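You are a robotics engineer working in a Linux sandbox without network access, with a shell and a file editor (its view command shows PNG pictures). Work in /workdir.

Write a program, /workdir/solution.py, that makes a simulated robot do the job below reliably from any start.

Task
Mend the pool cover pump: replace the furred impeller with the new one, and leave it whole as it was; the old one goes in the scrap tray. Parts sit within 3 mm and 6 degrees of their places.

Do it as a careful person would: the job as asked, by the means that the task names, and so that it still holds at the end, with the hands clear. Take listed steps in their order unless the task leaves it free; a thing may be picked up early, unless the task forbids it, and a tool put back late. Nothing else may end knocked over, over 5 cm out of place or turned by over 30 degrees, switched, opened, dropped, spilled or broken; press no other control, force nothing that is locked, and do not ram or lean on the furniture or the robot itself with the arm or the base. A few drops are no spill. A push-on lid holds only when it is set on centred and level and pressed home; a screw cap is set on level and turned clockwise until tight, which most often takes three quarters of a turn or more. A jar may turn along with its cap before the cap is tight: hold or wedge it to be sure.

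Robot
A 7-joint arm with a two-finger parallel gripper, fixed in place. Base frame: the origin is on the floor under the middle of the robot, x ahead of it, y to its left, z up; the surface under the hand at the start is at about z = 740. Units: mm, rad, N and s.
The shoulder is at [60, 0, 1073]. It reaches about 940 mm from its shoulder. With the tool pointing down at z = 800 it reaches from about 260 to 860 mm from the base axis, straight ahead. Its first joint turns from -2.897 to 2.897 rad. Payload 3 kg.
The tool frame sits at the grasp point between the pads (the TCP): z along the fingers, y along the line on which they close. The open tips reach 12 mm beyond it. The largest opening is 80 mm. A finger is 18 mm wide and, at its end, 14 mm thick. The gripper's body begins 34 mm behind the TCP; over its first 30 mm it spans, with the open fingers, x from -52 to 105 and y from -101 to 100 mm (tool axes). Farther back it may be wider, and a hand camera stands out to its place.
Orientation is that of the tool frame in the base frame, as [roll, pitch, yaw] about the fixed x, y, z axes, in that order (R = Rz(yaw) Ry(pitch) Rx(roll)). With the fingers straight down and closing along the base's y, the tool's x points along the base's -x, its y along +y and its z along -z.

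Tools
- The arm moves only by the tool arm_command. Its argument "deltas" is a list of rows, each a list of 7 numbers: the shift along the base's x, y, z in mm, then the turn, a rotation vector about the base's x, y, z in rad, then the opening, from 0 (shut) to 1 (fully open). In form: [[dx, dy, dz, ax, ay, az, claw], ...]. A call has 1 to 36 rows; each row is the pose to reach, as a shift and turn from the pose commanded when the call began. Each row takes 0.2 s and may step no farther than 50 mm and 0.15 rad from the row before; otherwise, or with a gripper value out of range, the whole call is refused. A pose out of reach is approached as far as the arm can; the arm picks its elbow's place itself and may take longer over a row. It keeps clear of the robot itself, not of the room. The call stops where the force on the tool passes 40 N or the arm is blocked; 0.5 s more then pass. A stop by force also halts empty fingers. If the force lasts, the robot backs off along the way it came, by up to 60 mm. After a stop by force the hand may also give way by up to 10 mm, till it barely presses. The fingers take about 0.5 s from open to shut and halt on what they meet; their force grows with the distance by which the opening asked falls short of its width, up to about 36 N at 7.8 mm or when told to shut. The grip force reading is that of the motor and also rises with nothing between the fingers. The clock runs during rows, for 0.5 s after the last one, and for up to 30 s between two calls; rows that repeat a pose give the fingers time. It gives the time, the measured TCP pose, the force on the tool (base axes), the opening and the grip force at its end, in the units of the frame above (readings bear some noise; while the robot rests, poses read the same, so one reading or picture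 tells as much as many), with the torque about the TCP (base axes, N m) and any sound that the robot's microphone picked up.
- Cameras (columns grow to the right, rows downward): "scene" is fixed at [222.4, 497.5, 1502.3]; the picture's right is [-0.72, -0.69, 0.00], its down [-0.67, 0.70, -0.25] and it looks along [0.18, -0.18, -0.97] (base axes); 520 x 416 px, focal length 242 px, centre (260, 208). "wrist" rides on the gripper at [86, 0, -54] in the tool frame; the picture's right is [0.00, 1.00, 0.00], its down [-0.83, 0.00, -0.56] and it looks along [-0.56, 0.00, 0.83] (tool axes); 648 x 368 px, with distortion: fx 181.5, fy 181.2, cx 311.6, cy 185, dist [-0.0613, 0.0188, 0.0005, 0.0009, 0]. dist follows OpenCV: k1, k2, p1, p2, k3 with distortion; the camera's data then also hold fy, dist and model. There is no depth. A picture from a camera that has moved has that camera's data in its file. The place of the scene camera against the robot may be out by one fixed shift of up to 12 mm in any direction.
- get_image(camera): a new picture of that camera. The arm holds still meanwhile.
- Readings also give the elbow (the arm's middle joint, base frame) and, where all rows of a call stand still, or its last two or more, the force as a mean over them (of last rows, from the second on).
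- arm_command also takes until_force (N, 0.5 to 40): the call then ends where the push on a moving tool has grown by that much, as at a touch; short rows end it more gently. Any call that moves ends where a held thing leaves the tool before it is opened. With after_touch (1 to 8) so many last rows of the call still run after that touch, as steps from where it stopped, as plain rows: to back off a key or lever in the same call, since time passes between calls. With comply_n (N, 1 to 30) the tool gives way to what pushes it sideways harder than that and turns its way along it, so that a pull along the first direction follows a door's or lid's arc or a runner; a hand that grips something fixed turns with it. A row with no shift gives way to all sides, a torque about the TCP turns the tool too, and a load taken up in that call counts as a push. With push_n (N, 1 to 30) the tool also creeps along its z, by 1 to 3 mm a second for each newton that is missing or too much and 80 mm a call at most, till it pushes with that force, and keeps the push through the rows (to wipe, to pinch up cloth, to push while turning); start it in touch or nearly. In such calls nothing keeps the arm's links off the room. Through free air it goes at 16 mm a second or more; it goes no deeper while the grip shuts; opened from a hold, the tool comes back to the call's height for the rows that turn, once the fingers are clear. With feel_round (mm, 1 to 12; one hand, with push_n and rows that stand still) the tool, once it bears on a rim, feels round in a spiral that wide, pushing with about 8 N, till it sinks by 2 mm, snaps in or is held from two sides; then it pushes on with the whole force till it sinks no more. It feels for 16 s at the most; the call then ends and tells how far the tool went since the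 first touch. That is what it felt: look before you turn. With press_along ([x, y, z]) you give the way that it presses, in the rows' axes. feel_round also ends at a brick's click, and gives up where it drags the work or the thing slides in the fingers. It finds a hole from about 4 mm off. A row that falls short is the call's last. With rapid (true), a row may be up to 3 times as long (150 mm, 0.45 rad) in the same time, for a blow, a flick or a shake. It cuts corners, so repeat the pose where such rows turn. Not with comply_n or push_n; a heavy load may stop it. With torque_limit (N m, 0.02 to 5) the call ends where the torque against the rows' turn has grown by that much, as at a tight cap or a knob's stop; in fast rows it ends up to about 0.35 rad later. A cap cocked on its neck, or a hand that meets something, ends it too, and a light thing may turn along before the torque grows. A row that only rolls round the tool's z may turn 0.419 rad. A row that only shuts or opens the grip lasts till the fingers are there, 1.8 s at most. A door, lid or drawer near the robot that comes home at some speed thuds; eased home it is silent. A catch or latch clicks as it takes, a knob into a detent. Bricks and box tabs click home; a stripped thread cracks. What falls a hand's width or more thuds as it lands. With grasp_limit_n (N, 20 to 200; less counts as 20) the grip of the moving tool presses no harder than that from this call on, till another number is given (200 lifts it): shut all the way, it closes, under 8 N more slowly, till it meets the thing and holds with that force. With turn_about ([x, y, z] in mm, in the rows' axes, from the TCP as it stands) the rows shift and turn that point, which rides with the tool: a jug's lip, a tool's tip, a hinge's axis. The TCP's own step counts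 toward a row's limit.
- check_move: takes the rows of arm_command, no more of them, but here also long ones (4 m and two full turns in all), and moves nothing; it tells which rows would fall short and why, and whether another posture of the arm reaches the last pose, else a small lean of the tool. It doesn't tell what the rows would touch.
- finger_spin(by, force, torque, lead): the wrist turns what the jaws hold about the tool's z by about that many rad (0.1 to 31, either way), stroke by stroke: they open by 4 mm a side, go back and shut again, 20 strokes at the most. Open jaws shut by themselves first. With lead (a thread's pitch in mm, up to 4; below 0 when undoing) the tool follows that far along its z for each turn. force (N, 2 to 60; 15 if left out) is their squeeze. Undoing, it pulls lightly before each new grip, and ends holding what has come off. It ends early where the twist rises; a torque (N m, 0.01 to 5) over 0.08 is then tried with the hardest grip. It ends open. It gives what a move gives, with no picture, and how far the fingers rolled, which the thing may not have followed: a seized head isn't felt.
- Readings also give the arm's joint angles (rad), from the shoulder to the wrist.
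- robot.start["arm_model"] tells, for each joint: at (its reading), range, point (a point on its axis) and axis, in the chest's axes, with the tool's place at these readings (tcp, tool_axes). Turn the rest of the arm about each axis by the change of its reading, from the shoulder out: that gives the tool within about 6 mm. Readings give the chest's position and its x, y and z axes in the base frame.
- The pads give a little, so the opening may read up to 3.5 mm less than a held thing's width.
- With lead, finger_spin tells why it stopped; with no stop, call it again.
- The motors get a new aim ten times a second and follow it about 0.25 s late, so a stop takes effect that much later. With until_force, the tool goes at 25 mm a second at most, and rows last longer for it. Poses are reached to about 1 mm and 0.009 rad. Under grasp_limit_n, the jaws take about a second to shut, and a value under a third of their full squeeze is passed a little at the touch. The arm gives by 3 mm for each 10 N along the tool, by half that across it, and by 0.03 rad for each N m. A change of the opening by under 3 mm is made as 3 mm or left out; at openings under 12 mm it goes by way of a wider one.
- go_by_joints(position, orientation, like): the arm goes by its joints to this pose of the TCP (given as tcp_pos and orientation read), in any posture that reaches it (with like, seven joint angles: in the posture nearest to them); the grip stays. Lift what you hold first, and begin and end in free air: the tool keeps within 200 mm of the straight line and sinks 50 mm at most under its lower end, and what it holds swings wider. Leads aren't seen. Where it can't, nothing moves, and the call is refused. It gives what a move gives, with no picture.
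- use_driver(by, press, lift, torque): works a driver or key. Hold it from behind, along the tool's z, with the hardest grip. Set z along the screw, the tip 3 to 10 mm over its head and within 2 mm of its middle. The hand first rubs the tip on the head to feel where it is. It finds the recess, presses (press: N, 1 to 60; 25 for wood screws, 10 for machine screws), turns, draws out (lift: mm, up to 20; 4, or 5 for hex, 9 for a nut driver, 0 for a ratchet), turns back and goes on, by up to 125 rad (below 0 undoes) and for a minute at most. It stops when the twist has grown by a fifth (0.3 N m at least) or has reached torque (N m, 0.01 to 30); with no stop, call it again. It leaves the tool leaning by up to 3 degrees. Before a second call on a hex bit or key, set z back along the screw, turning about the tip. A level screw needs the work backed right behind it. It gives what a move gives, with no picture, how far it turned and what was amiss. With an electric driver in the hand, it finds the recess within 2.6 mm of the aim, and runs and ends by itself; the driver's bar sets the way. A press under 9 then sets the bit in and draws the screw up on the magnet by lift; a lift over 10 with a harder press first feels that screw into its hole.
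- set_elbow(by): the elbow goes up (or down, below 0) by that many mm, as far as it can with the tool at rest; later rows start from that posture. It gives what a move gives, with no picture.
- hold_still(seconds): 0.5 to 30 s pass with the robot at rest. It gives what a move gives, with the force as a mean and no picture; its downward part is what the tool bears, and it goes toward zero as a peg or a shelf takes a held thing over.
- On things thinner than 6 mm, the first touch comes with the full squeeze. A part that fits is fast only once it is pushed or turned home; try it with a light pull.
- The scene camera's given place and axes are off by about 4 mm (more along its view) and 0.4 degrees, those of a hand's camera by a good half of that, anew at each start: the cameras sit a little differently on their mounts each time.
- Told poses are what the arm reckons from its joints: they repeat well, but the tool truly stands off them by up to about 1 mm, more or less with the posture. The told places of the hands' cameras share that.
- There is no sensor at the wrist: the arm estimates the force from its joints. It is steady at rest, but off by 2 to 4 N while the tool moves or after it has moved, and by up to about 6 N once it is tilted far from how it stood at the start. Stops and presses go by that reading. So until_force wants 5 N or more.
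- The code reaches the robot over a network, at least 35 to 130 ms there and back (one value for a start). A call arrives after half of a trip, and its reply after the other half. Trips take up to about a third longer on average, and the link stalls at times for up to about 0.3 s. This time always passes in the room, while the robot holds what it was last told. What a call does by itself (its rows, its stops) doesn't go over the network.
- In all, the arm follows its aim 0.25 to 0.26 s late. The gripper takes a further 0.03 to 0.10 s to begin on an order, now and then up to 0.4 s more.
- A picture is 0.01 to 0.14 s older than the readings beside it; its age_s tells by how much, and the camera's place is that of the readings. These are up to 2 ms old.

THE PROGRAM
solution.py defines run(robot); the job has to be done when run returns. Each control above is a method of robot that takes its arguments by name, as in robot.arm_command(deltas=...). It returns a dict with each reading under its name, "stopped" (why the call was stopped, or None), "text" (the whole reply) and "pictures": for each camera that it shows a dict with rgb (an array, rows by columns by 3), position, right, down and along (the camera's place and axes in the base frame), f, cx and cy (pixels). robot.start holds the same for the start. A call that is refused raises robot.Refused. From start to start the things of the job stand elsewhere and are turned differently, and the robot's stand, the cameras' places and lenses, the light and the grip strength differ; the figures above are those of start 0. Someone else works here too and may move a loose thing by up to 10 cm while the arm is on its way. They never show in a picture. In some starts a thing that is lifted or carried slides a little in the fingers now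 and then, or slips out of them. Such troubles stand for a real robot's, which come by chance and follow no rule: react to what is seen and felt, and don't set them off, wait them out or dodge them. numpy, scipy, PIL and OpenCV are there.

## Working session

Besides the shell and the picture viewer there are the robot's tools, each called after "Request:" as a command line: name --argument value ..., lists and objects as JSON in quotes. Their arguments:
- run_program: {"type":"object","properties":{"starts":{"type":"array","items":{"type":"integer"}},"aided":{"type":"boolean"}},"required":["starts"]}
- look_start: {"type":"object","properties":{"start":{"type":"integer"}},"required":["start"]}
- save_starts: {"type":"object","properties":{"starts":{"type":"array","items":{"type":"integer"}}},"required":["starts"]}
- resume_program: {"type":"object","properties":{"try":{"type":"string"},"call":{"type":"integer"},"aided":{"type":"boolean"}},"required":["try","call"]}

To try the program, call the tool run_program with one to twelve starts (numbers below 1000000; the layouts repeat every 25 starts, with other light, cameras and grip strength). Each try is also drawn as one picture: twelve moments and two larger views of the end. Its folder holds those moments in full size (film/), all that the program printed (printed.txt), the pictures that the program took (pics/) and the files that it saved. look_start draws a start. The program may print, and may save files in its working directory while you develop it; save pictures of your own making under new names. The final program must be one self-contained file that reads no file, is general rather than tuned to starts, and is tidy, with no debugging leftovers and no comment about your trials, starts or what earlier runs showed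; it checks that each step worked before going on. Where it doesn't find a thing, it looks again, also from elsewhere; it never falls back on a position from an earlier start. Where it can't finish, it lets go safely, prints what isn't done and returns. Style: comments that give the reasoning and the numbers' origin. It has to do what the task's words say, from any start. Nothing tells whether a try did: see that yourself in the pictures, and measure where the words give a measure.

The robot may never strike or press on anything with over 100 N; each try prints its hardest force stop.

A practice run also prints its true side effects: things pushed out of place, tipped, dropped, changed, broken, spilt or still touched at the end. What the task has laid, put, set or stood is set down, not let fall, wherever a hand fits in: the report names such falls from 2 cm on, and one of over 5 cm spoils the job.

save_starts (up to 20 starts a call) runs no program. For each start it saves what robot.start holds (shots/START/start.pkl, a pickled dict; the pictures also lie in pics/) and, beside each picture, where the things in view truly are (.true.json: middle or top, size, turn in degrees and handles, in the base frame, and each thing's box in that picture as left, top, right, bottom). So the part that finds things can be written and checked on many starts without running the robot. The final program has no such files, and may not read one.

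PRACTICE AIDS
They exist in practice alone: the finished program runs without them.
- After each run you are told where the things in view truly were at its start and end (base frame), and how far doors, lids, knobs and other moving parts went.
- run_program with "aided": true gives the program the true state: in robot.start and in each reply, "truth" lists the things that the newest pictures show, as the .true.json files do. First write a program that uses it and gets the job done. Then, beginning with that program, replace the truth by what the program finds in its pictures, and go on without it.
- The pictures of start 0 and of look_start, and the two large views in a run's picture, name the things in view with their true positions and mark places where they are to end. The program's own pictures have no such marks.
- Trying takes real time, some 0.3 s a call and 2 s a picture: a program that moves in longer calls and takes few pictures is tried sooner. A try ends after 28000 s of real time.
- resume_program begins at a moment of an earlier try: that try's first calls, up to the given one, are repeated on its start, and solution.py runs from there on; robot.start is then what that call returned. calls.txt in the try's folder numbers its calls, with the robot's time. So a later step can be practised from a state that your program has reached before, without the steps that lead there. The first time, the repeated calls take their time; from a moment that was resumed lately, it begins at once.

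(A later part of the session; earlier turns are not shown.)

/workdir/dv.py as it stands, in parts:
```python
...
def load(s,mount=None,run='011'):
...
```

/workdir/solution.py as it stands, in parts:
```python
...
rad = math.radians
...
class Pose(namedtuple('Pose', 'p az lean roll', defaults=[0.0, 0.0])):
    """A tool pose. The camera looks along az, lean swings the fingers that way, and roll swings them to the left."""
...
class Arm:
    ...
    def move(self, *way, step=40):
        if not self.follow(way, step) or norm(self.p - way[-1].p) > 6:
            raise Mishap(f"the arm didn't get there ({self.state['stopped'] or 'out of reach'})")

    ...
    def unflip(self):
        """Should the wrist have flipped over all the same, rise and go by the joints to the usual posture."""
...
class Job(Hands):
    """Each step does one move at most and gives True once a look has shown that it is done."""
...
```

View /workdir/runs/023_start36/film.png

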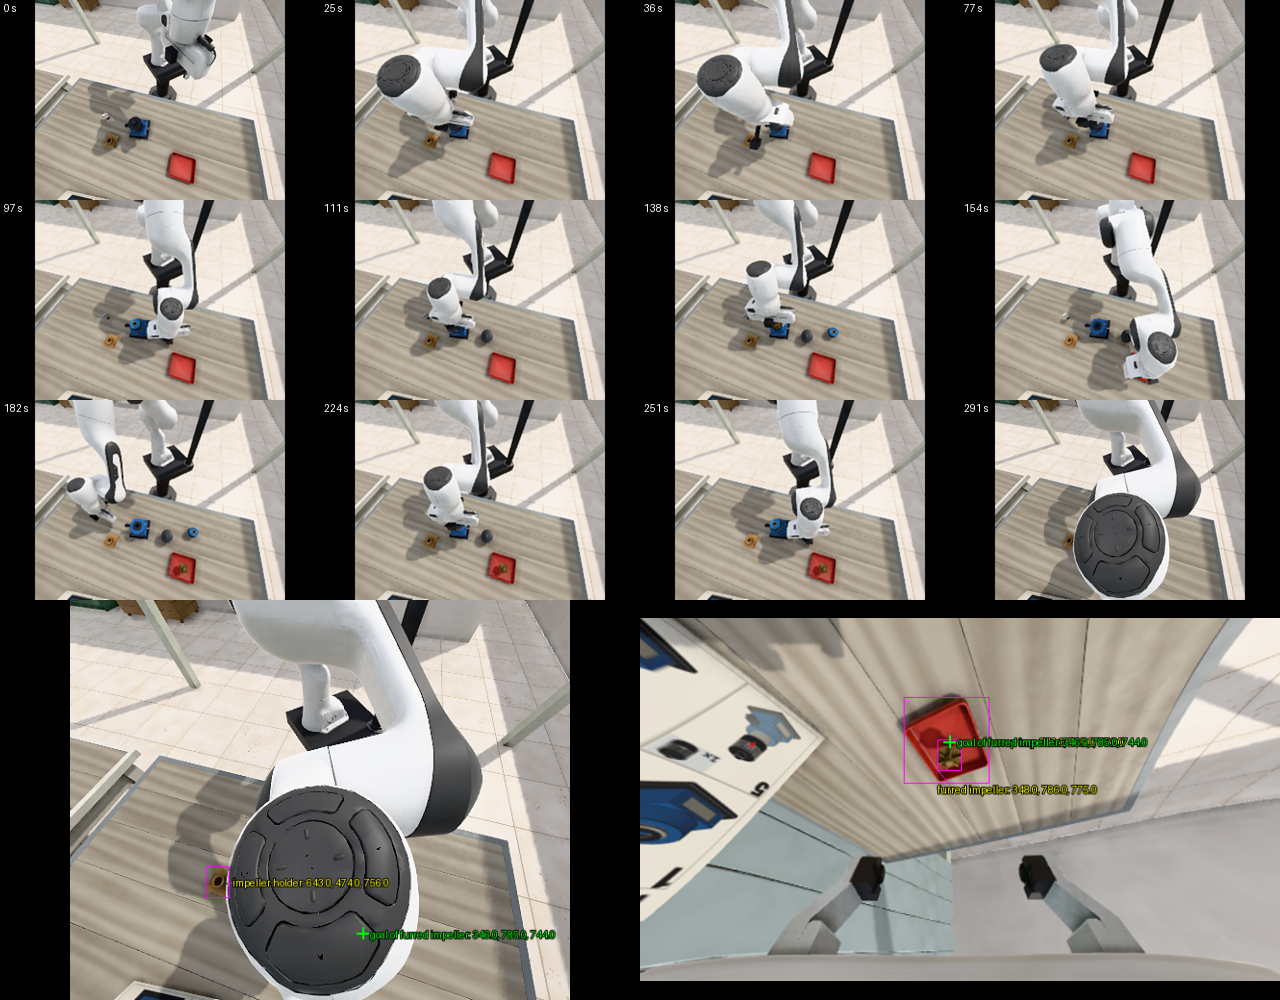

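```bash
cd /workdir; python - <<'E'
import pickle,numpy as np
for s in range(0,27):
    st=pickle.load(open(f'shots/{s}/start.pkl','rb')); print(s,np.round(st['pictures']['scene']['position']),np.round(st['tcp_pos']),end=' | ' if s%2==0 else '\n')
E
cat src/*.py > solution.py; cat >> solution.py <<'E'

def run(robot):
    job=Job(robot); a=job.arm
    a.move(Pose(np.array([420.,420,900]),rad(45),rad(10)))
    try:
        a.move(Pose(np.array([470.,470,900]),rad(45),rad(70)))
        a.move(Pose(np.array([470.,470,900]),rad(100),rad(70)))
        a.move(Pose(np.array([470.,470,900]),rad(0),rad(70)))
    except Mishap as e: print(e)
    print(a.state['joint angles'],a.pose)
    a.state['joint angles']=list(a.state['joint angles']); a.state['joint angles'][4]=2.8
    a.unflip(); print(a.state['joint angles'],a.pose,a.state['stopped'])
E
```

```text
0 [ 222.  498. 1502.] [ 434.  196. 1043.] | 1 [  54.  644. 1344.] [ 227.  375. 1078.]
2 [ 226. -644. 1505.] [ 464.  296. 1091.] | 3 [ 398. -638. 1510.] [ 103.  430. 1069.]
4 [ 401. -637. 1512.] [ 129.  419. 1127.] | 5 [ 398.  647. 1502.] [ 190.  421. 1104.]
6 [ 400.  645. 1503.] [ 185.  432. 1086.] | 7 [  48. -638. 1349.] [ 470.    0. 1070.]
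8 [ 219. -490. 1507.] [   3.  398. 1094.] | 9 [ 397.  646. 1503.] [  52.  422. 1146.]
10 [  53. -637. 1512.] [ 368.  364. 1122.] | 11 [  58.  646. 1345.] [ 357.  394. 1098.]
12 [  60.  497. 1348.] [ 176.  350. 1063.] | 13 [ 223.  642. 1505.] [ 454.   -2. 1128.]
14 [ 396.  499. 1503.] [ 265.  420. 1044.] | 15 [ 394. -640. 1508.] [ 315.  448. 1100.]
16 [ 397.  644. 1503.] [ 352.  133. 1126.] | 17 [  58.  502. 1505.] [ 210.  369. 1057.]
18 [ 396. -489. 1508.] [ -48.  483. 1077.] | 19 [  59.  649. 1346.] [ 289.  480. 1143.]
20 [  50. -489. 1348.] [ 354.  287. 1128.] | 21 [ 227.  500. 1504.] [ 382.  300. 1068.]
22 [ 219.  645. 1503.] [ 364.  297. 1094.] | 23 [ 402. -488. 1349.] [ 177.  382. 1048.]
24 [ 394.  648. 1343.] [ 220.  504. 1123.] | 25 [ 222.  648. 1502.] [ 442.  321. 1070.]
26 [ 401.  644. 1343.] [ 382.  364. 1076.] | 
```

Request:
run_program --starts '[0]' --aided true

```text
start 0: the program ran to its end; ended at 17 s after 6 calls; force stops 0; side effects: none; picture: runs/024_start0/film.png
truly, at the start (base frame, mm): pool cover pump middle [449.0, 645.0, 787.0], turned 11.0 degrees; new impeller middle [276.0, 437.0, 770.0], turned -153.0 degrees; filter foam middle [440.0, 644.0, 874.0], turned 11.0 degrees; pump chamber middle [440.0, 644.0, 858.0], turned 11.0 degrees; strainer cage middle [440.0, 644.0, 871.0], turned 11.0 degrees; scrap top [240.0, 750.0, 744.0], turned -45.0 degrees; impeller holder middle [537.0, 439.0, 756.0], turned -45.0 degrees
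truly, at the end (base frame, mm): pool cover pump middle [449.0, 645.0, 787.0], turned 11.0 degrees; new impeller middle [276.0, 437.0, 770.0], turned -153.0 degrees; filter foam middle [440.0, 644.0, 874.0], turned 11.0 degrees; strainer cage middle [440.0, 644.0, 871.0], turned 11.0 degrees; scrap top [240.0, 750.0, 744.0], turned -45.0 degrees; impeller holder middle [537.0, 439.0, 756.0], turned -45.0 degrees
[-0.162, 1.312, 1.333, 2.236, -2.571, 1.845, 2.072] Pose(p=array([470.1, 470. , 899.7]), az=np.float64(-0.0035926535897932155), lean=np.float64(1.2149999999999999), roll=np.float64(0.010592653589793458))
[0.826, -0.318, 0.028, 2.339, 0.007, 1.117, -0.01] Pose(p=array([ 355.6,  339. , 1099.5]), az=np.float64(0.8585926535897932), lean=np.float64(0.0039999999999997815), roll=np.float64(-0.0035926535897933265)) None
```

```bash
cd /workdir; ls; wc -l src/*; cat mk.sh; cat src/a_model.py src/b_view.py
```

```text
ba.py
cov.py
dv.py
e1.py
e10.py
e2.py
e3.py
e4.py
e5.py
e6.py
e7.py
e8.py
e9.py
ed.py
hist.py
inj.py
layouts.pkl
lg.sh
lib.py
lib2.py
mk.sh
mont.py
pics
pr.sh
res.py
runs
shots
solution.py
src
start0
summ.py
t1.py
t2.py
t3.py
t4.py
t5.py
t6.py
t7.py
t8.py
t9.py
tail.py
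top.py
  238 src/a_model.py
   94 src/b_view.py
   95 src/c_fit.py
  144 src/d_search.py
  210 src/e_arm.py
  236 src/f_world.py
  513 src/g_job.py
 1530 total
#!/bin/bash
# mk.sh dev: with logging; mk.sh: the plain program
cd /workdir; cat src/*.py > solution.py; [ "$1" = dev ] && cat tail.py $2 >> solution.py; python -c "import ast;ast.parse(open('solution.py').read())"
"""Mend the pool cover pump: swap the furred impeller for the new one and close the pump again.

The cage and the chamber (which keeps its foam) are pulled off and parked, the old impeller is set in the scrap
tray, the new one is lowered into the well, and chamber and cage are pressed home again. Every thing is modelled
by a few drums and blocks. The same models serve to find it in the hand camera's pictures and to keep the hand
clear of it. Units: mm, rad, N; places are in the base frame.
"""
import contextlib
import itertools
import math
from collections import namedtuple
from functools import cached_property, lru_cache, partial

import cv2
import numpy as np
from scipy.spatial.transform import Rotation

X, Y, Z = np.eye(3)
rad = math.radians
norm = np.linalg.norm


def turn(axis, angle=1.0):
    return Rotation.from_rotvec(np.asarray(axis, float) * angle).as_matrix()


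def unit(v):
    return v / np.maximum(norm(v, axis=-1, keepdims=True), 1e-9)


def flat(v):
    return np.array([v[0], v[1], 0.0])


def bearing(v):
    return math.atan2(v[1], v[0])


def heading(angle):
    return np.array([math.cos(angle), math.sin(angle), 0.0])


def wrap(angle, period=2 * math.pi):
    return (angle + period / 2) % period - period / 2


# ------------------------------------------------------------------ shapes
TABLE_Z = 740.0
# Materials. TABLE also stands for any other background; MASK hides what is behind it and is itself not read.
TABLE, BLACK, BLUE, CYAN, RED, ORANGE, BROWN, RUST, WHITE, GREY, MASK = range(11)

Solid = namedtuple('Solid', 'colour round half centre axes')


def drum(colour, width, z0, z1, axes=np.eye(3), at=np.zeros(3)):
    return Solid(colour, True, np.array([width, width, z1 - z0]) / 2, at + axes @ Z * (z0 + z1) / 2, axes)


def block(colour, length, width, z0, z1, axes=np.eye(3), at=np.zeros(3)):
    return Solid(colour, False, np.array([length, width, z1 - z0]) / 2, at + axes @ Z * (z0 + z1) / 2, axes)


def outline(solid, eye, spacing):
    """Points and tangents on a solid's edges and on its contour as seen from eye, all in its own axes."""
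    def line(a, b):
        count = max(2, int(norm(b - a) / spacing))
        share = (np.arange(count)[:, None] + 0.5) / count
        return a + share * (b - a), np.tile(unit(b - a), (count, 1))

    half, pieces = solid.half, []
    if solid.round:
        angle = np.linspace(0, 2 * math.pi, max(12, int(2 * math.pi * half[0] / spacing)), endpoint=False)
        ring = np.stack([np.cos(angle), np.sin(angle), 0 * angle], axis=1)
        pieces += [(ring * half[0] + s * half[2] * Z, np.cross(Z, ring)) for s in (-1, 1)]
        away = math.hypot(eye[0], eye[1])
        for s in (-1, 1) if away > half[0] else ():
            side = heading(bearing(eye) + s * math.acos(half[0] / away)) * half[0]
            pieces.append(line(side - half[2] * Z, side + half[2] * Z))
    else:
        for k in range(3):
            for s, t in ((-1, -1), (-1, 1), (1, -1), (1, 1)):
                pieces.append(line(half * np.roll([-1, s, t], k), half * np.roll([1, s, t], k)))
    return np.vstack([p for p, _ in pieces]), np.vstack([t for _, t in pieces])


class Shape:
    def __init__(self, *solids):
        self.solids = solids
        self.edges = np.vstack([s.centre + outline(s, 1e4 * X, 3)[0] @ s.axes.T for s in solids])
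        self.centre = (self.edges.min(axis=0) + self.edges.max(axis=0)) / 2
        self.radius = norm(self.edges - self.centre, axis=1).max() + 2


def impeller(wheel, magnet):
    vanes = [block(wheel, 41.6, 1.6, 41, 52, turn(Z, rad(a))) for a in (0, 60, 120)]
    return Shape(drum(magnet, 19, 0.5, 38), drum(wheel, 42, 40, 41.5), drum(wheel, 11.5, 38, 60.5), *vanes)


# Sizes are those of the outlines in close pictures, so rounded edges make a few of them a little small.
# Each shape stands on its origin, with z up.
SLOPE = turn(Y, rad(25))  # the leaflet leans back by this much
FACING = SLOPE @ turn(Y, rad(-90))
SHAPES = {
    # Base plate, motor box, round housing, collar, outlet.
    'pump': Shape(block(BLACK, 115, 115, 6.5, 7.5), block(BLUE, 87, 87, 12, 49), drum(BLUE, 85.6, 49, 87),
                  drum(BLACK, 50, 87, 93.5), drum(BLACK, 17, 42, 76, turn(Y, rad(90)), 68 * Z)),
    'cage': Shape(drum(BLACK, 65, 0, 66), drum(BLACK, 21.5, 66, 84)),
    'chamber': Shape(drum(GREY, 58, 0.5, 31), drum(CYAN, 49.7, 32, 57.5), drum(GREY, 24, 57.5, 59.5)),
    'old impeller': impeller(BROWN, RUST),
    'new impeller': impeller(WHITE, BLACK),
    'tray': Shape(block(RED, 126, 106, 2, 4), *(block(RED, 2, 104, 2, 25, at=s * 63.5 * X) for s in (-1, 1)),
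                  *(block(RED, 124, 2, 2, 25, at=s * 53.5 * Y) for s in (-1, 1))),
    'holder': Shape(block(ORANGE, 70, 70, 0, 9.5), drum(ORANGE, 34, 9.5, 32)),
    # The leaflet is found by its print of the pump from above. Its other prints would pass for parts, hence the mask.
    'print': Shape(drum(BLACK, 57, 0.2, 0.3, FACING, 64 * SLOPE[:, 2]),
                   block(BLUE, 82, 82, 0.1, 0.2, FACING, 64 * SLOPE[:, 2]),
                   block(BLACK, 103, 103, 0, 0.1, FACING, 64 * SLOPE[:, 2])),
    'leaflet': Shape(block(MASK, 8, 440, 0, 310, SLOPE, 119 * Y)),
}
FIXTURES = ('pump', 'tray', 'holder', 'print')
UPPER_ARM, FOREARM, WRIST_OFFSET, TOOL_LENGTH = 327, 393, 88, 207  # as in the robot's arm model


def fingers(gap):
    """In the tool frame: each has a pad, and a shank that slants outward behind it."""
    for side in (-1, 1):
        yield block(MASK, 18, 14, -8, 12, at=side * (gap / 2 + 7) * Y)
        yield block(MASK, 20, 16, -48, 0, turn(X, side * rad(28)), side * (gap / 2 + 8.5) * Y + 2 * Z)


@lru_cache(maxsize=None)
def hand_in_sight(gap):
    return Shape(block(MASK, 70, 204, -70, -34, at=-17 * X), *fingers(gap - 1))


@lru_cache(maxsize=None)
def hand_bulk(gap, inward):
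    """Body and camera as the robot's data give them, with some room to spare, and the arm's last two joints.

    The sixth joint stands out toward the shoulder: that is inward degrees round from the tool's x.
    """
    return Shape(block(MASK, 94, 212, -100, -35, at=-9 * X), block(MASK, 72, 100, -100, -39, at=73 * X),
                 drum(MASK, 140, -260, -100), *fingers(gap),
                 drum(MASK, 128, -100, 100, turn(Z, rad(inward)) @ turn(X, rad(90)),
                      WRIST_OFFSET * heading(rad(inward)) - TOOL_LENGTH * Z))


class Thing:
    """A shape with its origin at p and its axes R."""

    def __init__(self, name, p, R=np.eye(3), shape=None):
        self.name, self.p, self.R, self.shape = name, np.array(p, float), R, shape or SHAPES[name]

    def copy(self):
        return Thing(self.name, self.p, self.R, self.shape)

    def at(self, height):
        return self.p + height * self.R[:, 2]

    @property
    def middle(self):
        return self.p + self.R @ self.shape.centre

    @property
    def tilt(self):
        return math.acos(np.clip(self.R[2, 2], -1, 1))

    @property
    def yaw(self):
        return math.atan2(self.R[1, 0] - self.R[0, 1], self.R[0, 0] + self.R[1, 1])

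    @property
    def edges(self):
        return self.p + self.shape.edges @ self.R.T

    @property
    def lowest(self):
        return self.p[2] + (self.shape.edges @ self.R[2]).min()

    def solids(self):
        """Each solid with its middle and axes in the base frame."""
        return [(s, self.p + self.R @ s.centre, self.R @ s.axes) for s in self.shape.solids]

    def distance(self, points):
        """How far each point is from the thing; 0 inside."""
        least = np.inf
        for solid, centre, axes in self.solids():
            local = np.abs((points - centre) @ axes)
            if solid.round:
                local[:, 0], local[:, 1] = np.hypot(local[:, 0], local[:, 1]), 0
            least = np.minimum(least, norm(np.maximum(local - solid.half, 0), axis=1))
        return least

    def clears(self, other, margin):
        if norm(self.middle - other.middle) > self.shape.radius + other.shape.radius + margin:
            return True
        return other.distance(self.edges).min() >= margin and self.distance(other.edges).min() >= margin


def entry_depth(solid, origin, rays):
    """How far each ray (in the solid's axes) runs till it enters the solid; inf if it misses."""
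    rays = np.where(np.abs(rays) < 1e-9, 1e-9, rays)
    a, b = (-solid.half - origin) / rays, (solid.half - origin) / rays
    near, far = np.minimum(a, b), np.maximum(a, b)
    if solid.round:
        square = rays[:, 0] ** 2 + rays[:, 1] ** 2
        closest = -(rays[:, :2] @ origin[:2]) / square
        chord = closest ** 2 - (origin[:2] @ origin[:2] - solid.half[0] ** 2) / square
        root = np.sqrt(np.maximum(chord, 0))
        near = np.maximum(closest - root, near[:, 2])
        far = np.where(chord > 0, np.minimum(closest + root, far[:, 2]), -1)
    else:
        near, far = near.max(axis=1), far.min(axis=1)
    return np.where((near < far) & (near > 0), near, np.inf)


def cast(things, origin, rays):
    """What each unit ray meets first: its depth, its colour and the id of that solid."""
    depth, colour, owner = np.full(len(rays), np.inf), np.full(len(rays), TABLE), np.zeros(len(rays), np.int64)
    for thing in things:
        to = thing.middle - origin
        some = np.flatnonzero(to @ to - np.maximum(rays @ to, 0) ** 2 < thing.shape.radius ** 2)
        for solid, centre, axes in thing.solids() if len(some) else ():
            found = entry_depth(solid, (origin - centre) @ axes, rays[some] @ axes)
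            nearer = found < depth[some]
            hit = some[nearer]
            depth[hit], colour[hit], owner[hit] = found[nearer], solid.colour, id(solid)
    return depth, colour, owner


def ground(things, places):
    """The height of the table, or of the fixture that stands there, at each of these places."""
    heights = np.full(len(places), TABLE_Z)
    for thing in things:
        if thing.name in FIXTURES:
            sky = thing.p + 1e5 * Z  # rays from this far up are as good as plumb lines
            heights = np.maximum(heights, sky[2] - cast([thing], sky, unit(np.c_[places[:, :2], heights] - sky))[0])
    return heights


# ------------------------------------------------------------------ pictures
# Mean and spread of (brightness, blueness, greenness) of each material, relative to the table's wood.
TONES = {
    TABLE: ((0.90, 0.00, 0.000), (0.17, 0.030, 0.010)),
    BLACK: ((0.14, 0.12, -0.020), (0.10, 0.200, 0.040)),
    BLUE: ((0.44, 1.04, -0.060), (0.14, 0.190, 0.030)),
    CYAN: ((0.45, 1.12, 0.045), (0.13, 0.130, 0.030)),
    RED: ((0.48, -1.03, -0.460), (0.18, 0.190, 0.080)),
    ORANGE: ((0.64, -0.46, 0.020), (0.25, 0.130, 0.025)),
    BROWN: ((0.21, -0.56, 0.100), (0.13, 0.110, 0.040)),
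    RUST: ((0.13, -0.45, -0.130), (0.07, 0.180, 0.070)),
    WHITE: ((0.85, 0.08, -0.004), (0.32, 0.030, 0.010)),
    GREY: ((0.54, 0.18, -0.024), (0.17, 0.065, 0.015)),
}


class View:
    """One picture of the hand camera. mount is the camera's correction (shift, turn), shared by all views."""

    def __init__(self, picture, hand, mount):
        self.rgb = picture['rgb'].astype(np.float32)
        self.told_eye = np.array(picture['position'], float)
        self.told_axes = np.stack([picture[k] for k in ('right', 'down', 'along')], axis=1)
        self.f = np.array([picture['f'], picture.get('fy', picture['f'])])
        self.centre = np.array([picture['cx'], picture['cy']]) - 0.5  # cx, cy count from the first pixel's corner
        self.dist = np.array(picture.get('dist', np.zeros(5)), float)
        self.hand, self.mount = hand, mount

    @property
    def eye(self):
        return self.told_eye + self.told_axes @ self.mount[:3]

    @property
    def axes(self):
        return self.told_axes @ turn(self.mount[3:])

    def project(self, points):
        q = (points - self.eye) @ self.axes
        # Points beside or behind the camera are put far outside the picture.
        x, y = (np.clip(q[..., k] / np.maximum(q[..., 2], 1e-3), -4, 4) for k in (0, 1))
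        k1, k2, p1, p2, k3 = self.dist
        r2 = x * x + y * y
        scale = 1 + r2 * (k1 + r2 * (k2 + r2 * k3))
        bent = np.stack([x * scale + 2 * p1 * x * y + p2 * (r2 + 2 * x * x),
                         y * scale + 2 * p2 * x * y + p1 * (r2 + 2 * y * y)], axis=-1)
        return bent * self.f + self.centre

    def rays(self, pixels):
        bent = ((pixels - self.centre) / self.f).reshape(-1, 1, 2)
        straight = cv2.undistortPointsIter(bent, np.eye(3), self.dist, None, None, (cv2.TERM_CRITERIA_COUNT, 20, 0))
        return unit(np.c_[straight.reshape(-1, 2), np.ones(len(bent))]) @ self.axes.T

    def inside(self, pixels, margin=3):
        rows, columns = self.rgb.shape[:2]
        return ((pixels > margin) & (pixels < np.array([columns, rows]) - 1 - margin)).all(axis=-1)

    def sample(self, pixels):
        return cv2.remap(self.rgb, pixels.astype(np.float32), None, cv2.INTER_LINEAR, borderMode=cv2.BORDER_REPLICATE)

    def grid(self, step):
        rows, columns = self.rgb.shape[:2]
        return np.stack(np.meshgrid(np.arange(0., columns, step), np.arange(0., rows, step)), axis=-1).reshape(-1, 2)

    @cached_property
    def tones(self):
        """Brightness, blueness and greenness of each pixel, all relative to the table's colour."""
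        rays = self.rays(self.grid(8))
        below = self.rgb[::8, ::8].reshape(-1, 3)[(rays[:, 2] < -0.3) & (cast([self.hand], self.eye, rays)[1] != MASK)]
        light = below.mean(axis=1) + 1
        tint = below / light[:, None]
        # The table fills most of the picture, so its tint is the commonest one: close in on it.
        usual = np.median(tint, axis=0)
        for width in (0.1, 0.05):
            alike = np.abs(tint - usual).max(axis=1) <= max(width, np.abs(tint - usual).max(axis=1).min())
            usual = np.median(tint[alike], axis=0)
        red, green, blue = cv2.split(cv2.GaussianBlur(self.rgb, (0, 0), 0.6) / (usual * np.percentile(light[alike], 60)).astype(np.float32))
        level = (red + green + blue) / 3
        return np.stack([level, (blue - red) / (level + 0.2), (green - (red + blue) / 2) / (level + 0.2)], axis=-1)

    @cached_property
    def fits(self):
        """For each material and pixel, how well the colour suits it: 1 at its mean, near 0 far from it."""
        return np.stack([(1 + (((self.tones - np.float32(mean)) / np.float32(spread)) ** 2).sum(axis=-1) / 6) ** -4
                         for mean, spread in TONES.values()])

    def rather(self, colour, other, pixels):
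        """From -1 to 1: do these pixels show colour rather than other?"""
        rows, columns = self.rgb.shape[:2]
        u = np.clip(np.rint(pixels[..., 0]).astype(int), 0, columns - 1)
        v = np.clip(np.rint(pixels[..., 1]).astype(int), 0, rows - 1)
        one, two = self.fits[colour, v, u], self.fits[other, v, u]
        return (one - two) / (one + two + 0.004)
```

```bash
cd /workdir; cat src/c_fit.py src/d_search.py src/e_arm.py
```

```text
def find_edges(view, thing, scene, span):
    """Seek the thing's colour borders in the picture, up to span pixels to either side of where they should be.

    Gives, for each point on them: its place, the direction across the border (scaled to pixels per mm), how many
    pixels that way the border was found, and how clearly (0 to 1).
    """
    eye, pieces = view.eye, []
    for solid, centre, axes in thing.solids():
        local, along = outline(solid, (eye - centre) @ axes, 2.5 * norm(centre - eye) / view.f[0])
        pieces.append((centre + local @ axes.T, along @ axes.T, np.full(len(local), id(solid))))
    points, tangents, owners = (np.concatenate(column) for column in zip(*pieces))
    distance, pixels = norm(points - eye, axis=1), view.project(points)

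    # A border counts if its solid shows on just one side of it, with another colour on the other side.
    across = unit(np.cross(tangents, points - eye))
    nudge = across * (1.3 * distance / view.f[0])[:, None]
    (depth_a, colour_a, owner_a), (depth_b, colour_b, owner_b) = (
        cast([thing, *scene, view.hand], eye, unit(points + s * nudge - eye)) for s in (-1, 1))
    mine = owner_a == owners
    own, other = np.where(mine, colour_a, colour_b), np.where(mine, colour_b, colour_a)
    across = np.where(mine[:, None], across, -across)
    keep = ((mine != (owner_b == owners)) & (own != other) & view.inside(pixels, span + 2)
            & (np.minimum(depth_a, depth_b) > distance - 14))
    # Against the leaflet a border is as good as against the table, but not against the fingers.
    keep &= ~np.isin(np.where(mine, owner_b, owner_a), [id(solid) for solid in view.hand.shape.solids])
    other = np.where(other == MASK, TABLE, other)
    points, tangents, across, own, other, pixels = (a[keep] for a in (points, tangents, across, own, other, pixels))
    if not len(points):
        return points, across, np.zeros(0), np.zeros(0)

    lengthwise = unit(view.project(points + 0.1 * tangents) - pixels)
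    outward = (view.project(points + 0.1 * across) - pixels) / 0.1
    outward -= lengthwise * (outward * lengthwise).sum(axis=1, keepdims=True)
    offsets = np.arange(-span - 2, span + 2.1, 0.5)
    line = pixels[:, None] + unit(outward)[:, None] * offsets[:, None]
    profile = sum(view.sample(line + k * lengthwise[:, None]) for k in (-1, 0, 1)) / 3
    slope = norm(profile[:, 6:-2] - profile[:, 2:-6], axis=-1)
    suits, offsets = view.rather(own[:, None], other[:, None], line), offsets[4:-4]
    # Of the slope's peaks, take the one that is steep, near, and has the right colours 2 pixels to either side.
    score = slope * (1.25 + suits[:, :-8]) * (1.25 - suits[:, 8:]) * np.exp(-(offsets / (1.2 * span)) ** 2)
    score *= np.pad((slope[:, 1:-1] >= slope[:, :-2]) & (slope[:, 1:-1] > slope[:, 2:]), ((0, 0), (1, 1)))
    rows, best = np.arange(len(points)), np.maximum(np.argmax(score, axis=1), 1)
    before, top, after = (slope[rows, best + k] for k in (-1, 0, 1))
    found = offsets[best] + np.clip(0.25 * (before - after) / np.minimum(before - 2 * top + after, -1e-6), -0.5, 0.5)
    return points, across * norm(outward, axis=1)[:, None], found, score[rows, best] / (score[rows, best] + 50)


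def fit(thing, scene, views, spread, spans=(6, 4, 3, 2), calibrate=False):
    """Move the thing till its outline lies on the pictures' edges; gives the share of the outline that was found.

    spread tells how far its pose may be off: mm along, then degrees about x, y and z. With calibrate, the camera's
    mount (off by some 2.5 mm and 0.25 degrees, says the robot's data) is fitted along with it.
    """
    size, mount = 12 if calibrate else 6, views[0].mount
    stiffness = np.r_[spread[:3], np.radians(spread[3:]), [2.5] * 3, [rad(0.25)] * 3][:size] ** -2.0
    total, support = np.r_[np.zeros(6), mount], 0.0
    for span in spans:
        pivot, pieces = thing.middle, []
        for view in views:
            points, across, found, clear = find_edges(view, thing, scene, span)
            pieces.append((np.hstack([across, np.cross(points - pivot, across), -across @ view.axes,
                                      -np.cross(points - view.eye, across) @ view.axes])[:, :size], found, clear))
        rows, found, clear = (np.concatenate(column) for column in zip(*pieces))
        if len(found) < 12:
            return 0.0
        step = np.zeros(size)
        for tolerance in np.geomspace(span / 2, max(0.6, span / 6), 5):  # least squares that weeds out strays
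            weight = clear / (1 + ((found - rows @ step) / tolerance) ** 2)
            step = np.linalg.solve(rows.T @ (rows * weight[:, None]) + np.diag(stiffness),
                                   rows.T @ (weight * found) - stiffness * total[:size])
        total[:size] += step
        mount[:] = total[6:]
        thing.p = pivot + step[:3] + turn(step[3:6]) @ (thing.p - pivot)
        thing.R = turn(step[3:6]) @ thing.R
        # The pictures are good to about 1.2 pixels, the shapes to about 0.7 mm.
        support = np.mean((np.abs(found - rows @ step) < np.maximum(1.2, 0.7 * norm(rows[:, :3], axis=1))) & (clear > 0.3))
    return support


def align_vanes(thing, view):
    """Turn an impeller about its axis till the edges of its six vanes lie where the picture changes most."""
    level = np.sqrt(view.rgb.mean(axis=2) + 10)  # so that edges in the shade count as well
    change = cv2.GaussianBlur(np.hypot(cv2.Sobel(level, -1, 1, 0), cv2.Sobel(level, -1, 0, 1)), (0, 0), 0.7)
    vane = [(r, 52) for r in range(8, 21, 2)] + [(20.5, z) for z in range(43, 52, 2)] + [(14, 42), (17, 42)]
    local = np.array([r * heading(rad(a)) + z * Z for a in range(0, 360, 60) for r, z in vane])
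    angles, scores = np.radians(range(-30, 30, 2)), []
    for angle in angles:
        trial = Thing(thing.name, thing.p, thing.R @ turn(Z, angle))
        points = trial.p + local @ trial.R.T
        seen = cast([trial, view.hand], view.eye, unit(points - view.eye))[0] > norm(points - view.eye, axis=1) - 4
        found = cv2.remap(change, view.project(points)[None].astype(np.float32), None, cv2.INTER_LINEAR)[0]
        scores.append(found @ seen / max(seen.sum(), 1))
    thing.R = thing.R @ turn(Z, angles[np.argmax(np.roll(scores, 1) + 2 * np.array(scores) + np.roll(scores, -1))])


# ------------------------------------------------------------------ finding things
# The colours that tell each thing from afar.
CUES = {'pump': (BLUE,), 'tray': (RED,), 'holder': (ORANGE,), 'print': (BLACK,),
        'cage': (BLACK,), 'chamber': (CYAN,), 'old impeller': (BROWN,), 'new impeller': (BLACK, WHITE)}
# The tilts (degrees) at which each part's outline lets it rest on the table.
RESTS = {'cage': (0, 90, 141, 180), 'chamber': (0, 90, 180), 'old impeller': (0, 74, 150), 'new impeller': (0, 74, 150)}
PALE = (TABLE, WHITE, GREY)


class Backdrop:
    """What a view would show of the known things alone; only a departure from that speaks for one more."""

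    def __init__(self, view, scene):
        self.view = view
        size = view.rgb[::2, ::2].shape[:2]
        depth, colour, _ = cast([*scene, view.hand], view.eye, view.rays(view.grid(2)))
        self.depth, self.colour = depth.reshape(size), colour.reshape(size)

    def evidence(self, points, colour):
        """From -1 to 1 for each point: is it there, in that colour? Also whether that would show plainly."""
        pixels = self.view.project(points)
        u = np.clip(np.rint(pixels[..., 0] / 2).astype(int), 0, self.depth.shape[1] - 1)
        v = np.clip(np.rint(pixels[..., 1] / 2).astype(int), 0, self.depth.shape[0] - 1)
        behind = self.colour[v, u]
        seen = (self.view.inside(pixels) & (behind != MASK) & (behind != colour)
                & (norm(points - self.view.eye, axis=-1) < self.depth[v, u] + 4))
        plain = seen & ~(np.isin(colour, PALE) & np.isin(behind, PALE))
        return self.view.rather(colour, np.where(seen, behind, TABLE), pixels) * seen, plain


def crosswise(points, eye):
    """Two directions at right angles to the line of sight."""
    side = unit(np.cross(points - eye, Z + 0.01 * X))
    return side, unit(np.cross(points - eye, side))


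def surface(thing, eye, count):
    """Evenly spread points (from count by count rays) on what faces the eye, their colours, and the area of each."""
    size, (side, up) = thing.shape.radius, crosswise(thing.middle, eye)
    a, b = (g.reshape(-1, 1) for g in np.meshgrid(*[np.linspace(-size, size, count)] * 2))
    rays = unit(thing.middle + a * side + b * up - eye)
    depth, colour, _ = cast([thing], eye, rays)
    hit = np.isfinite(depth)
    return eye + rays[hit] * depth[hit, None], colour[hit], (2 * size / count) ** 2


def merit(thing, backdrops, shifts=np.zeros((1, 3)), count=60):
    """The area that speaks for the thing less that against it, at each shift of its place."""
    total = 0
    for backdrop in backdrops:
        points, colours, area = surface(thing, backdrop.view.eye, count)
        total += backdrop.evidence(points + shifts[:, None], colours)[0].sum(axis=1) * area
    return total


def agreement(thing, backdrops):
    """From -1 to 1: do the pictures have the thing's colours where those would show plainly?"""
    good = shown = 0.0
    for backdrop in backdrops:
        points, colours, _ = surface(thing, backdrop.view.eye, 60)
        evidence, plain = backdrop.evidence(points, colours)
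        good += evidence @ plain / max(len(points), 1)
        shown += plain.sum() / max(len(points), 1)
    return good / max(shown, 0.12)  # a mere glimpse proves little


def likely_places(colour, size, height, count, backdrops, scene, centre, radius):
    """Up to count places round centre where the views show a lone patch of that colour, size and height."""
    steps = np.arange(-radius, radius + 1, np.clip(size / 2, 5, 12))
    places = centre[:2] + np.stack(np.meshgrid(steps, steps), axis=-1).reshape(-1, 2)
    places = np.c_[places, ground(scene, places) + height]
    score = np.zeros(len(places))
    for backdrop in backdrops:
        side, up = crosswise(places, backdrop.view.eye)
        ring = np.stack([math.cos(a) * side + math.sin(a) * up for a in np.radians(range(0, 360, 60))])
        core = backdrop.evidence(places + 0.55 * size * ring, colour)[0]
        rim = backdrop.evidence(places + 2.2 * size * ring, colour)[0]
        score += (np.maximum(core + 0.5, -0.3) * (core != 0) - 1.2 * np.maximum(rim, 0)).mean(axis=0)
    found = []
    while len(found) < count and score.max() > 0.3:
        found.append(places[np.argmax(score)])
        score[norm((places - found[-1])[:, :2], axis=1) < 25 + size] = 0
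    return found


def guesses(like, tilts, backdrops, scene, centre, radius):
    """For each tilt and each likely place, the thing in the turns and shifts that suit the views best."""
    shifts = np.array([(a, b, 0) for a in range(-20, 21, 4) for b in range(-20, 21, 4)], float)
    for colour, tilt in itertools.product(CUES[like.name], tilts):
        patch = next(solid for solid in like.shape.solids if solid.colour == colour)
        model = Thing(like.name, np.zeros(3), turn(Y, rad(tilt)), like.shape)
        height = (model.R @ patch.centre)[2] - (model.lowest if tilt else 0)
        turns = range(0, 360, 15) if like.name in FIXTURES or 0 < tilt < 180 else (0,)
        count = 8 if like.name == 'print' else 3  # the leaflet has several dark prints
        for place in likely_places(colour, patch.half[1], height, count, backdrops, scene, centre, radius):
            trials = []
            for angle in turns:
                axes = turn(Z, rad(angle)) @ model.R
                thing = Thing(like.name, place - axes @ patch.centre, axes, like.shape)
                merits = merit(thing, backdrops, shifts, 26)
                thing.p += shifts[np.argmax(merits)]
                trials.append((merits.max(), thing))
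            # The second and third best get a chance too, since a pale end hardly shows on the table.
            yield from (trial for trial in sorted(trials, key=lambda trial: -trial[0])[:3] if trial[0] > 0)


def can_be(thing, scene):
    """A part is neither sunk in the table nor afloat."""
    low = thing.lowest - TABLE_Z
    return thing.name in FIXTURES or -6 < low < 9 or low > 0 and not all(thing.clears(other, 9) for other in scene)


def best_fit(trials, backdrops, scene, spread, expected=False):
    """Fit each trial pose and give the one that the views bear out best, or None if they bear out none."""
    best, best_value, views = None, 0, [backdrop.view for backdrop in backdrops]
    for thing in trials:
        support = fit(thing, scene, views, spread)
        if 'impeller' in thing.name and support > 0.35:
            align_vanes(thing, min(views, key=lambda view: norm(view.eye - thing.p)))
            support = fit(thing, scene, views, spread, (3, 2))
        value = max(merit(thing, backdrops)[0], 1) * support ** 3
        if value > best_value and support > 0.45 and can_be(thing, [*scene, views[0].hand]):
            # A right pose finds 70 to 95 % of its outline; a chance likeness finds about half. Where the thing is
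            # expected, one kind of evidence will do: a white wheel has little colour, a black cage few clear edges.
            colours = agreement(thing, backdrops)
            if (support > 0.62 and colours > (-0.1 if expected or support > 0.82 else 0.3)
                    or expected and colours > 0.7):
                best, best_value = thing, value
    return best


def spread_of(thing):
    return (8, 8, 0.3, 0.02, 0.02, 12) if thing.name in FIXTURES else (8, 8, 5, 4, 4, 12)


def search(like, views, scene, centre, radius, hints=(), leaning=False):
    """A thing like this within about radius of centre, or near one of the hinted poses; None if none shows."""
    where = [Backdrop(view, scene) for view in views], scene, centre, radius
    trials = list(guesses(like, RESTS.get(like.name, (0,)), *where))
    if leaning and like.name in RESTS:  # a fallen part may have come to rest against something, at any tilt
        trials += sorted(guesses(like, (25, 50, 105, 125, 165), *where), key=lambda trial: -trial[0])[:10]
    return best_fit([*hints, *(thing for _, thing in trials)], where[0], scene, spread_of(like))


# ------------------------------------------------------------------ the arm
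SHOULDER = np.array([60.0, 0.0, 1073.0])
CAMERA = np.array([86.0, 0.0, -54.0])  # in the tool frame
DOWN = np.diag([-1.0, 1.0, -1.0])  # the tool's axes when it points straight down
FULL_OPENING = 80.0
SHUT = 4.0  # nothing that the fingers are meant to hold is thinner


class Mishap(Exception):
    """A step went wrong; look again and have another go."""


class Stuck(Exception):
    """The job can't be finished."""


def outward(p):
    return bearing(p - SHOULDER)


def unwound(az, p):
    """az as the last joint can take it at p: its range is centred 45 degrees left of the outward direction."""
    return outward(p) + rad(45) + wrap(az - outward(p) - rad(45))


class Pose(namedtuple('Pose', 'p az lean roll', defaults=[0.0, 0.0])):
    """A tool pose. The camera looks along az, lean swings the fingers that way, and roll swings them to the left."""

    @property
    def R(self):
        return Rotation.from_euler('ZYX', (self.az, -self.lean, self.roll)).as_matrix() @ DOWN

    def shifted(self, by):
        return self._replace(p=self.p + by)

    def at_height(self, z):
        return self._replace(p=flat(self.p) + z * Z)

    def towards(self, other, share):
        return Pose(*(a + (b - a) * share for a, b in zip(self, other)))

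    def swing_to(self, other):
        return sum(abs(b - a) for a, b in zip(self[1:], other[1:]))

    def hand(self, gap):
        R = self.R
        inward = 15 * round(bearing((SHOULDER - self.p) @ R) / rad(15))
        return Thing('hand', self.p, R, hand_bulk(round(gap), inward))

    def is_like(self, other):
        return norm(flat(self.p - other.p)) < 15 and self.swing_to(other) < rad(20)

    def in_reach(self):
        """Whether the joints allow this pose with room to spare, with the elbow up."""
        axis, out = self.R[:, 2], heading(outward(self.p))
        flange = self.p - TOOL_LENGTH * axis - SHOULDER
        wrist = flange - WRIST_OFFSET * unit(flange - axis * (flange @ axis))
        stretch = norm(wrist)
        if not 300 < stretch < UPPER_ARM + FOREARM - 20:
            return False
        # The forearm's axis is 12 degrees off its line. Where the tool points nearly along it or beyond it,
        # the wrist flips over, and then runs into its limits.
        forearm = (math.asin(wrist[2] / stretch) - rad(12)
                   - math.acos((stretch ** 2 + FOREARM ** 2 - UPPER_ARM ** 2) / (2 * stretch * FOREARM)))
        bend, aside = wrap(forearm - math.atan2(axis[2], axis @ out)), math.asin(abs(axis @ np.cross(Z, out)))
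        return ((bend > rad(6) or aside > rad(15) and bend > -aside)
                and abs(self.az - outward(self.p) - rad(45)) < rad(155))


def within_reach(pose):
    """The pose, drawn in toward the shoulder if the arm would be stretched too far for it."""
    while norm(flat(pose.p - SHOULDER)) > 700 and not pose.in_reach():
        pose = pose.shifted(-10 * heading(outward(pose.p)))
    return pose


def legs(start, goal):
    """Pairs of poses that lead to goal. A hand that leans far is righted on the way, so that the wrist can't flip."""
    corners = [start, goal]
    if norm(flat(goal.p - start.p)) > 60 or abs(goal.az - start.az) > rad(15):
        corners[1:1] = [within_reach(Pose(pose.p, pose.az, np.clip(pose.lean, rad(-11), rad(11)))) for pose in corners]
    return zip(corners, corners[1:])


def extent(a, b):
    """About how far the hand's parts move sideways between two poses."""
    return norm(flat(b.p - a.p)) + 120 * a.swing_to(b)


class Arm:
    def __init__(self, robot):
        self.robot, self.state = robot, robot.start
        self.opening = self.gap

    @property
    def p(self):
        return np.array(self.state['tcp_pos'], float)

    @property
    def R(self):
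        return Rotation.from_euler('xyz', self.state['orientation']).as_matrix()

    @property
    def pose(self):
        az, pitch, roll = Rotation.from_matrix(self.R @ DOWN).as_euler('ZYX')
        return Pose(self.p, unwound(az, self.p), -pitch, roll)

    @property
    def gap(self):
        return float(self.state['finger_gap'])

    @property
    def push(self):
        """How hard the tool presses down; below 0 when it pulls up."""
        return self.state['ft_force'][2]

    def heard(self, sound):
        return any('heard' in line and sound in line for line in self.state['text'].splitlines())

    def row(self, shift, rotation=(0, 0, 0)):
        return [float(value) for value in (*shift, *rotation, min(self.opening / FULL_OPENING, 1))]

    def rows(self, poses):
        rows, last = [], np.zeros(3)
        for pose in poses:
            short = Rotation.from_matrix(pose.R @ self.R.T).as_rotvec()
            # Past a half turn, keep going the same way round.
            last = min(short, short - 2 * math.pi * unit(short), key=lambda rotation: norm(rotation - last))
            rows.append(self.row(pose.p - self.p, last))
        return rows

    def send(self, rows, **limits):
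        """Run the rows; False if the call was cut short."""
        gripping = self.opening == 0 and self.gap > SHUT
        self.state = self.robot.arm_command(deltas=rows, **limits)
        if gripping and self.gap < SHUT:
            raise Mishap("the fingers are empty")
        return not self.state['stopped']

    def follow(self, way, step, **limits):
        """Go through these poses by at most step mm and 0.12 rad a row; False if something stopped the tool."""
        poses = []
        for a, b in zip([self.pose, *way], way):
            count = math.ceil(max(norm(b.p - a.p) / step, a.swing_to(b) / 0.12, 0.1))
            poses += [a.towards(b, (k + 1) / count) for k in range(count)]
        # 24 rows stay under a half turn.
        return all(self.send(self.rows(poses[k:k + 24]), **limits) for k in range(0, len(poses), 24))

    def move(self, *way, step=40):
        if not self.follow(way, step) or norm(self.p - way[-1].p) > 6:
            raise Mishap(f"the arm didn't get there ({self.state['stopped'] or 'out of reach'})")

    def lower(self, z, beyond=0, force=6):
        """Go down to z and that much beyond, the last of the way slowly; False if the tool touched something."""
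        goal, stop = self.pose.at_height(z - beyond), np.inf
        while True:
            if ((self.p[2] < z + 14 or self.follow([goal.at_height(z + 10)], 4.5, until_force=force))
                    and self.follow([goal], 2, until_force=force)):
                return True
            # The force reading wanders by some newtons, so an early stop counts only if it comes twice at one height.
            if self.p[2] < z + 2 or self.p[2] > stop - 1.5:
                return False
            stop = self.p[2]

    def nudge(self, up):
        """Shift the commanded height, whatever the arm has given way by."""
        count = max(math.ceil(abs(up) / 2), 1)
        return self.send([self.row(up * Z * (k + 1) / count) for k in range(count)])

    def press(self, limit):
        """Push down in short steps till something snaps in or the force is at limit, and ease off; True on a snap."""
        start, asked, free = self.p[2], 0.0, True
        while free and not self.heard('snap') and self.push < limit and asked < 40:
            step = 3 if self.push < limit - 8 else 1.5
            asked += step
            free = self.nudge(-step)
        snapped = self.heard('snap')
        if free and asked:
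            self.nudge(asked - (start - self.p[2]))
        return snapped

    def open_to(self, opening):
        self.opening = opening
        self.send([self.row((0, 0, 0))] * 3)

    def wait(self, seconds):
        self.state = self.robot.hold_still(seconds=seconds)

    def can_pass(self, poses):
        """Ask the robot whether it can go through these poses, in steps short enough to turn the right way round."""
        path = []
        for start, goal in zip([self.pose, *poses], poses):
            for a, b in legs(start, goal):
                count = math.ceil((a.swing_to(b) + norm(b.p - a.p) / 400) / 0.9)
                path += [a.towards(b, (k + 1) / count) for k in range(count)]
        try:
            return 'fall short' not in self.robot.check_move(deltas=self.rows(path))['text']
        except self.robot.Refused:
            return False

    def unflip(self):
        """Should the wrist have flipped over all the same, rise and go by the joints to the usual posture."""
        if abs(self.state['joint angles'][4]) > 2.5:
            way = outward(self.p)
            self.follow([Pose(self.p + 150 * Z, way, rad(45))], 20)
            goal = Pose(flat(SHOULDER) + 450 * heading(way) + 1100 * Z, way)
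            self.state = self.robot.go_by_joints(position=goal.p.tolist(), like=[way, -0.3, 0, 2.3, 0, 1, 0],
                                                 orientation=Rotation.from_matrix(goal.R).as_euler('xyz').tolist())
```

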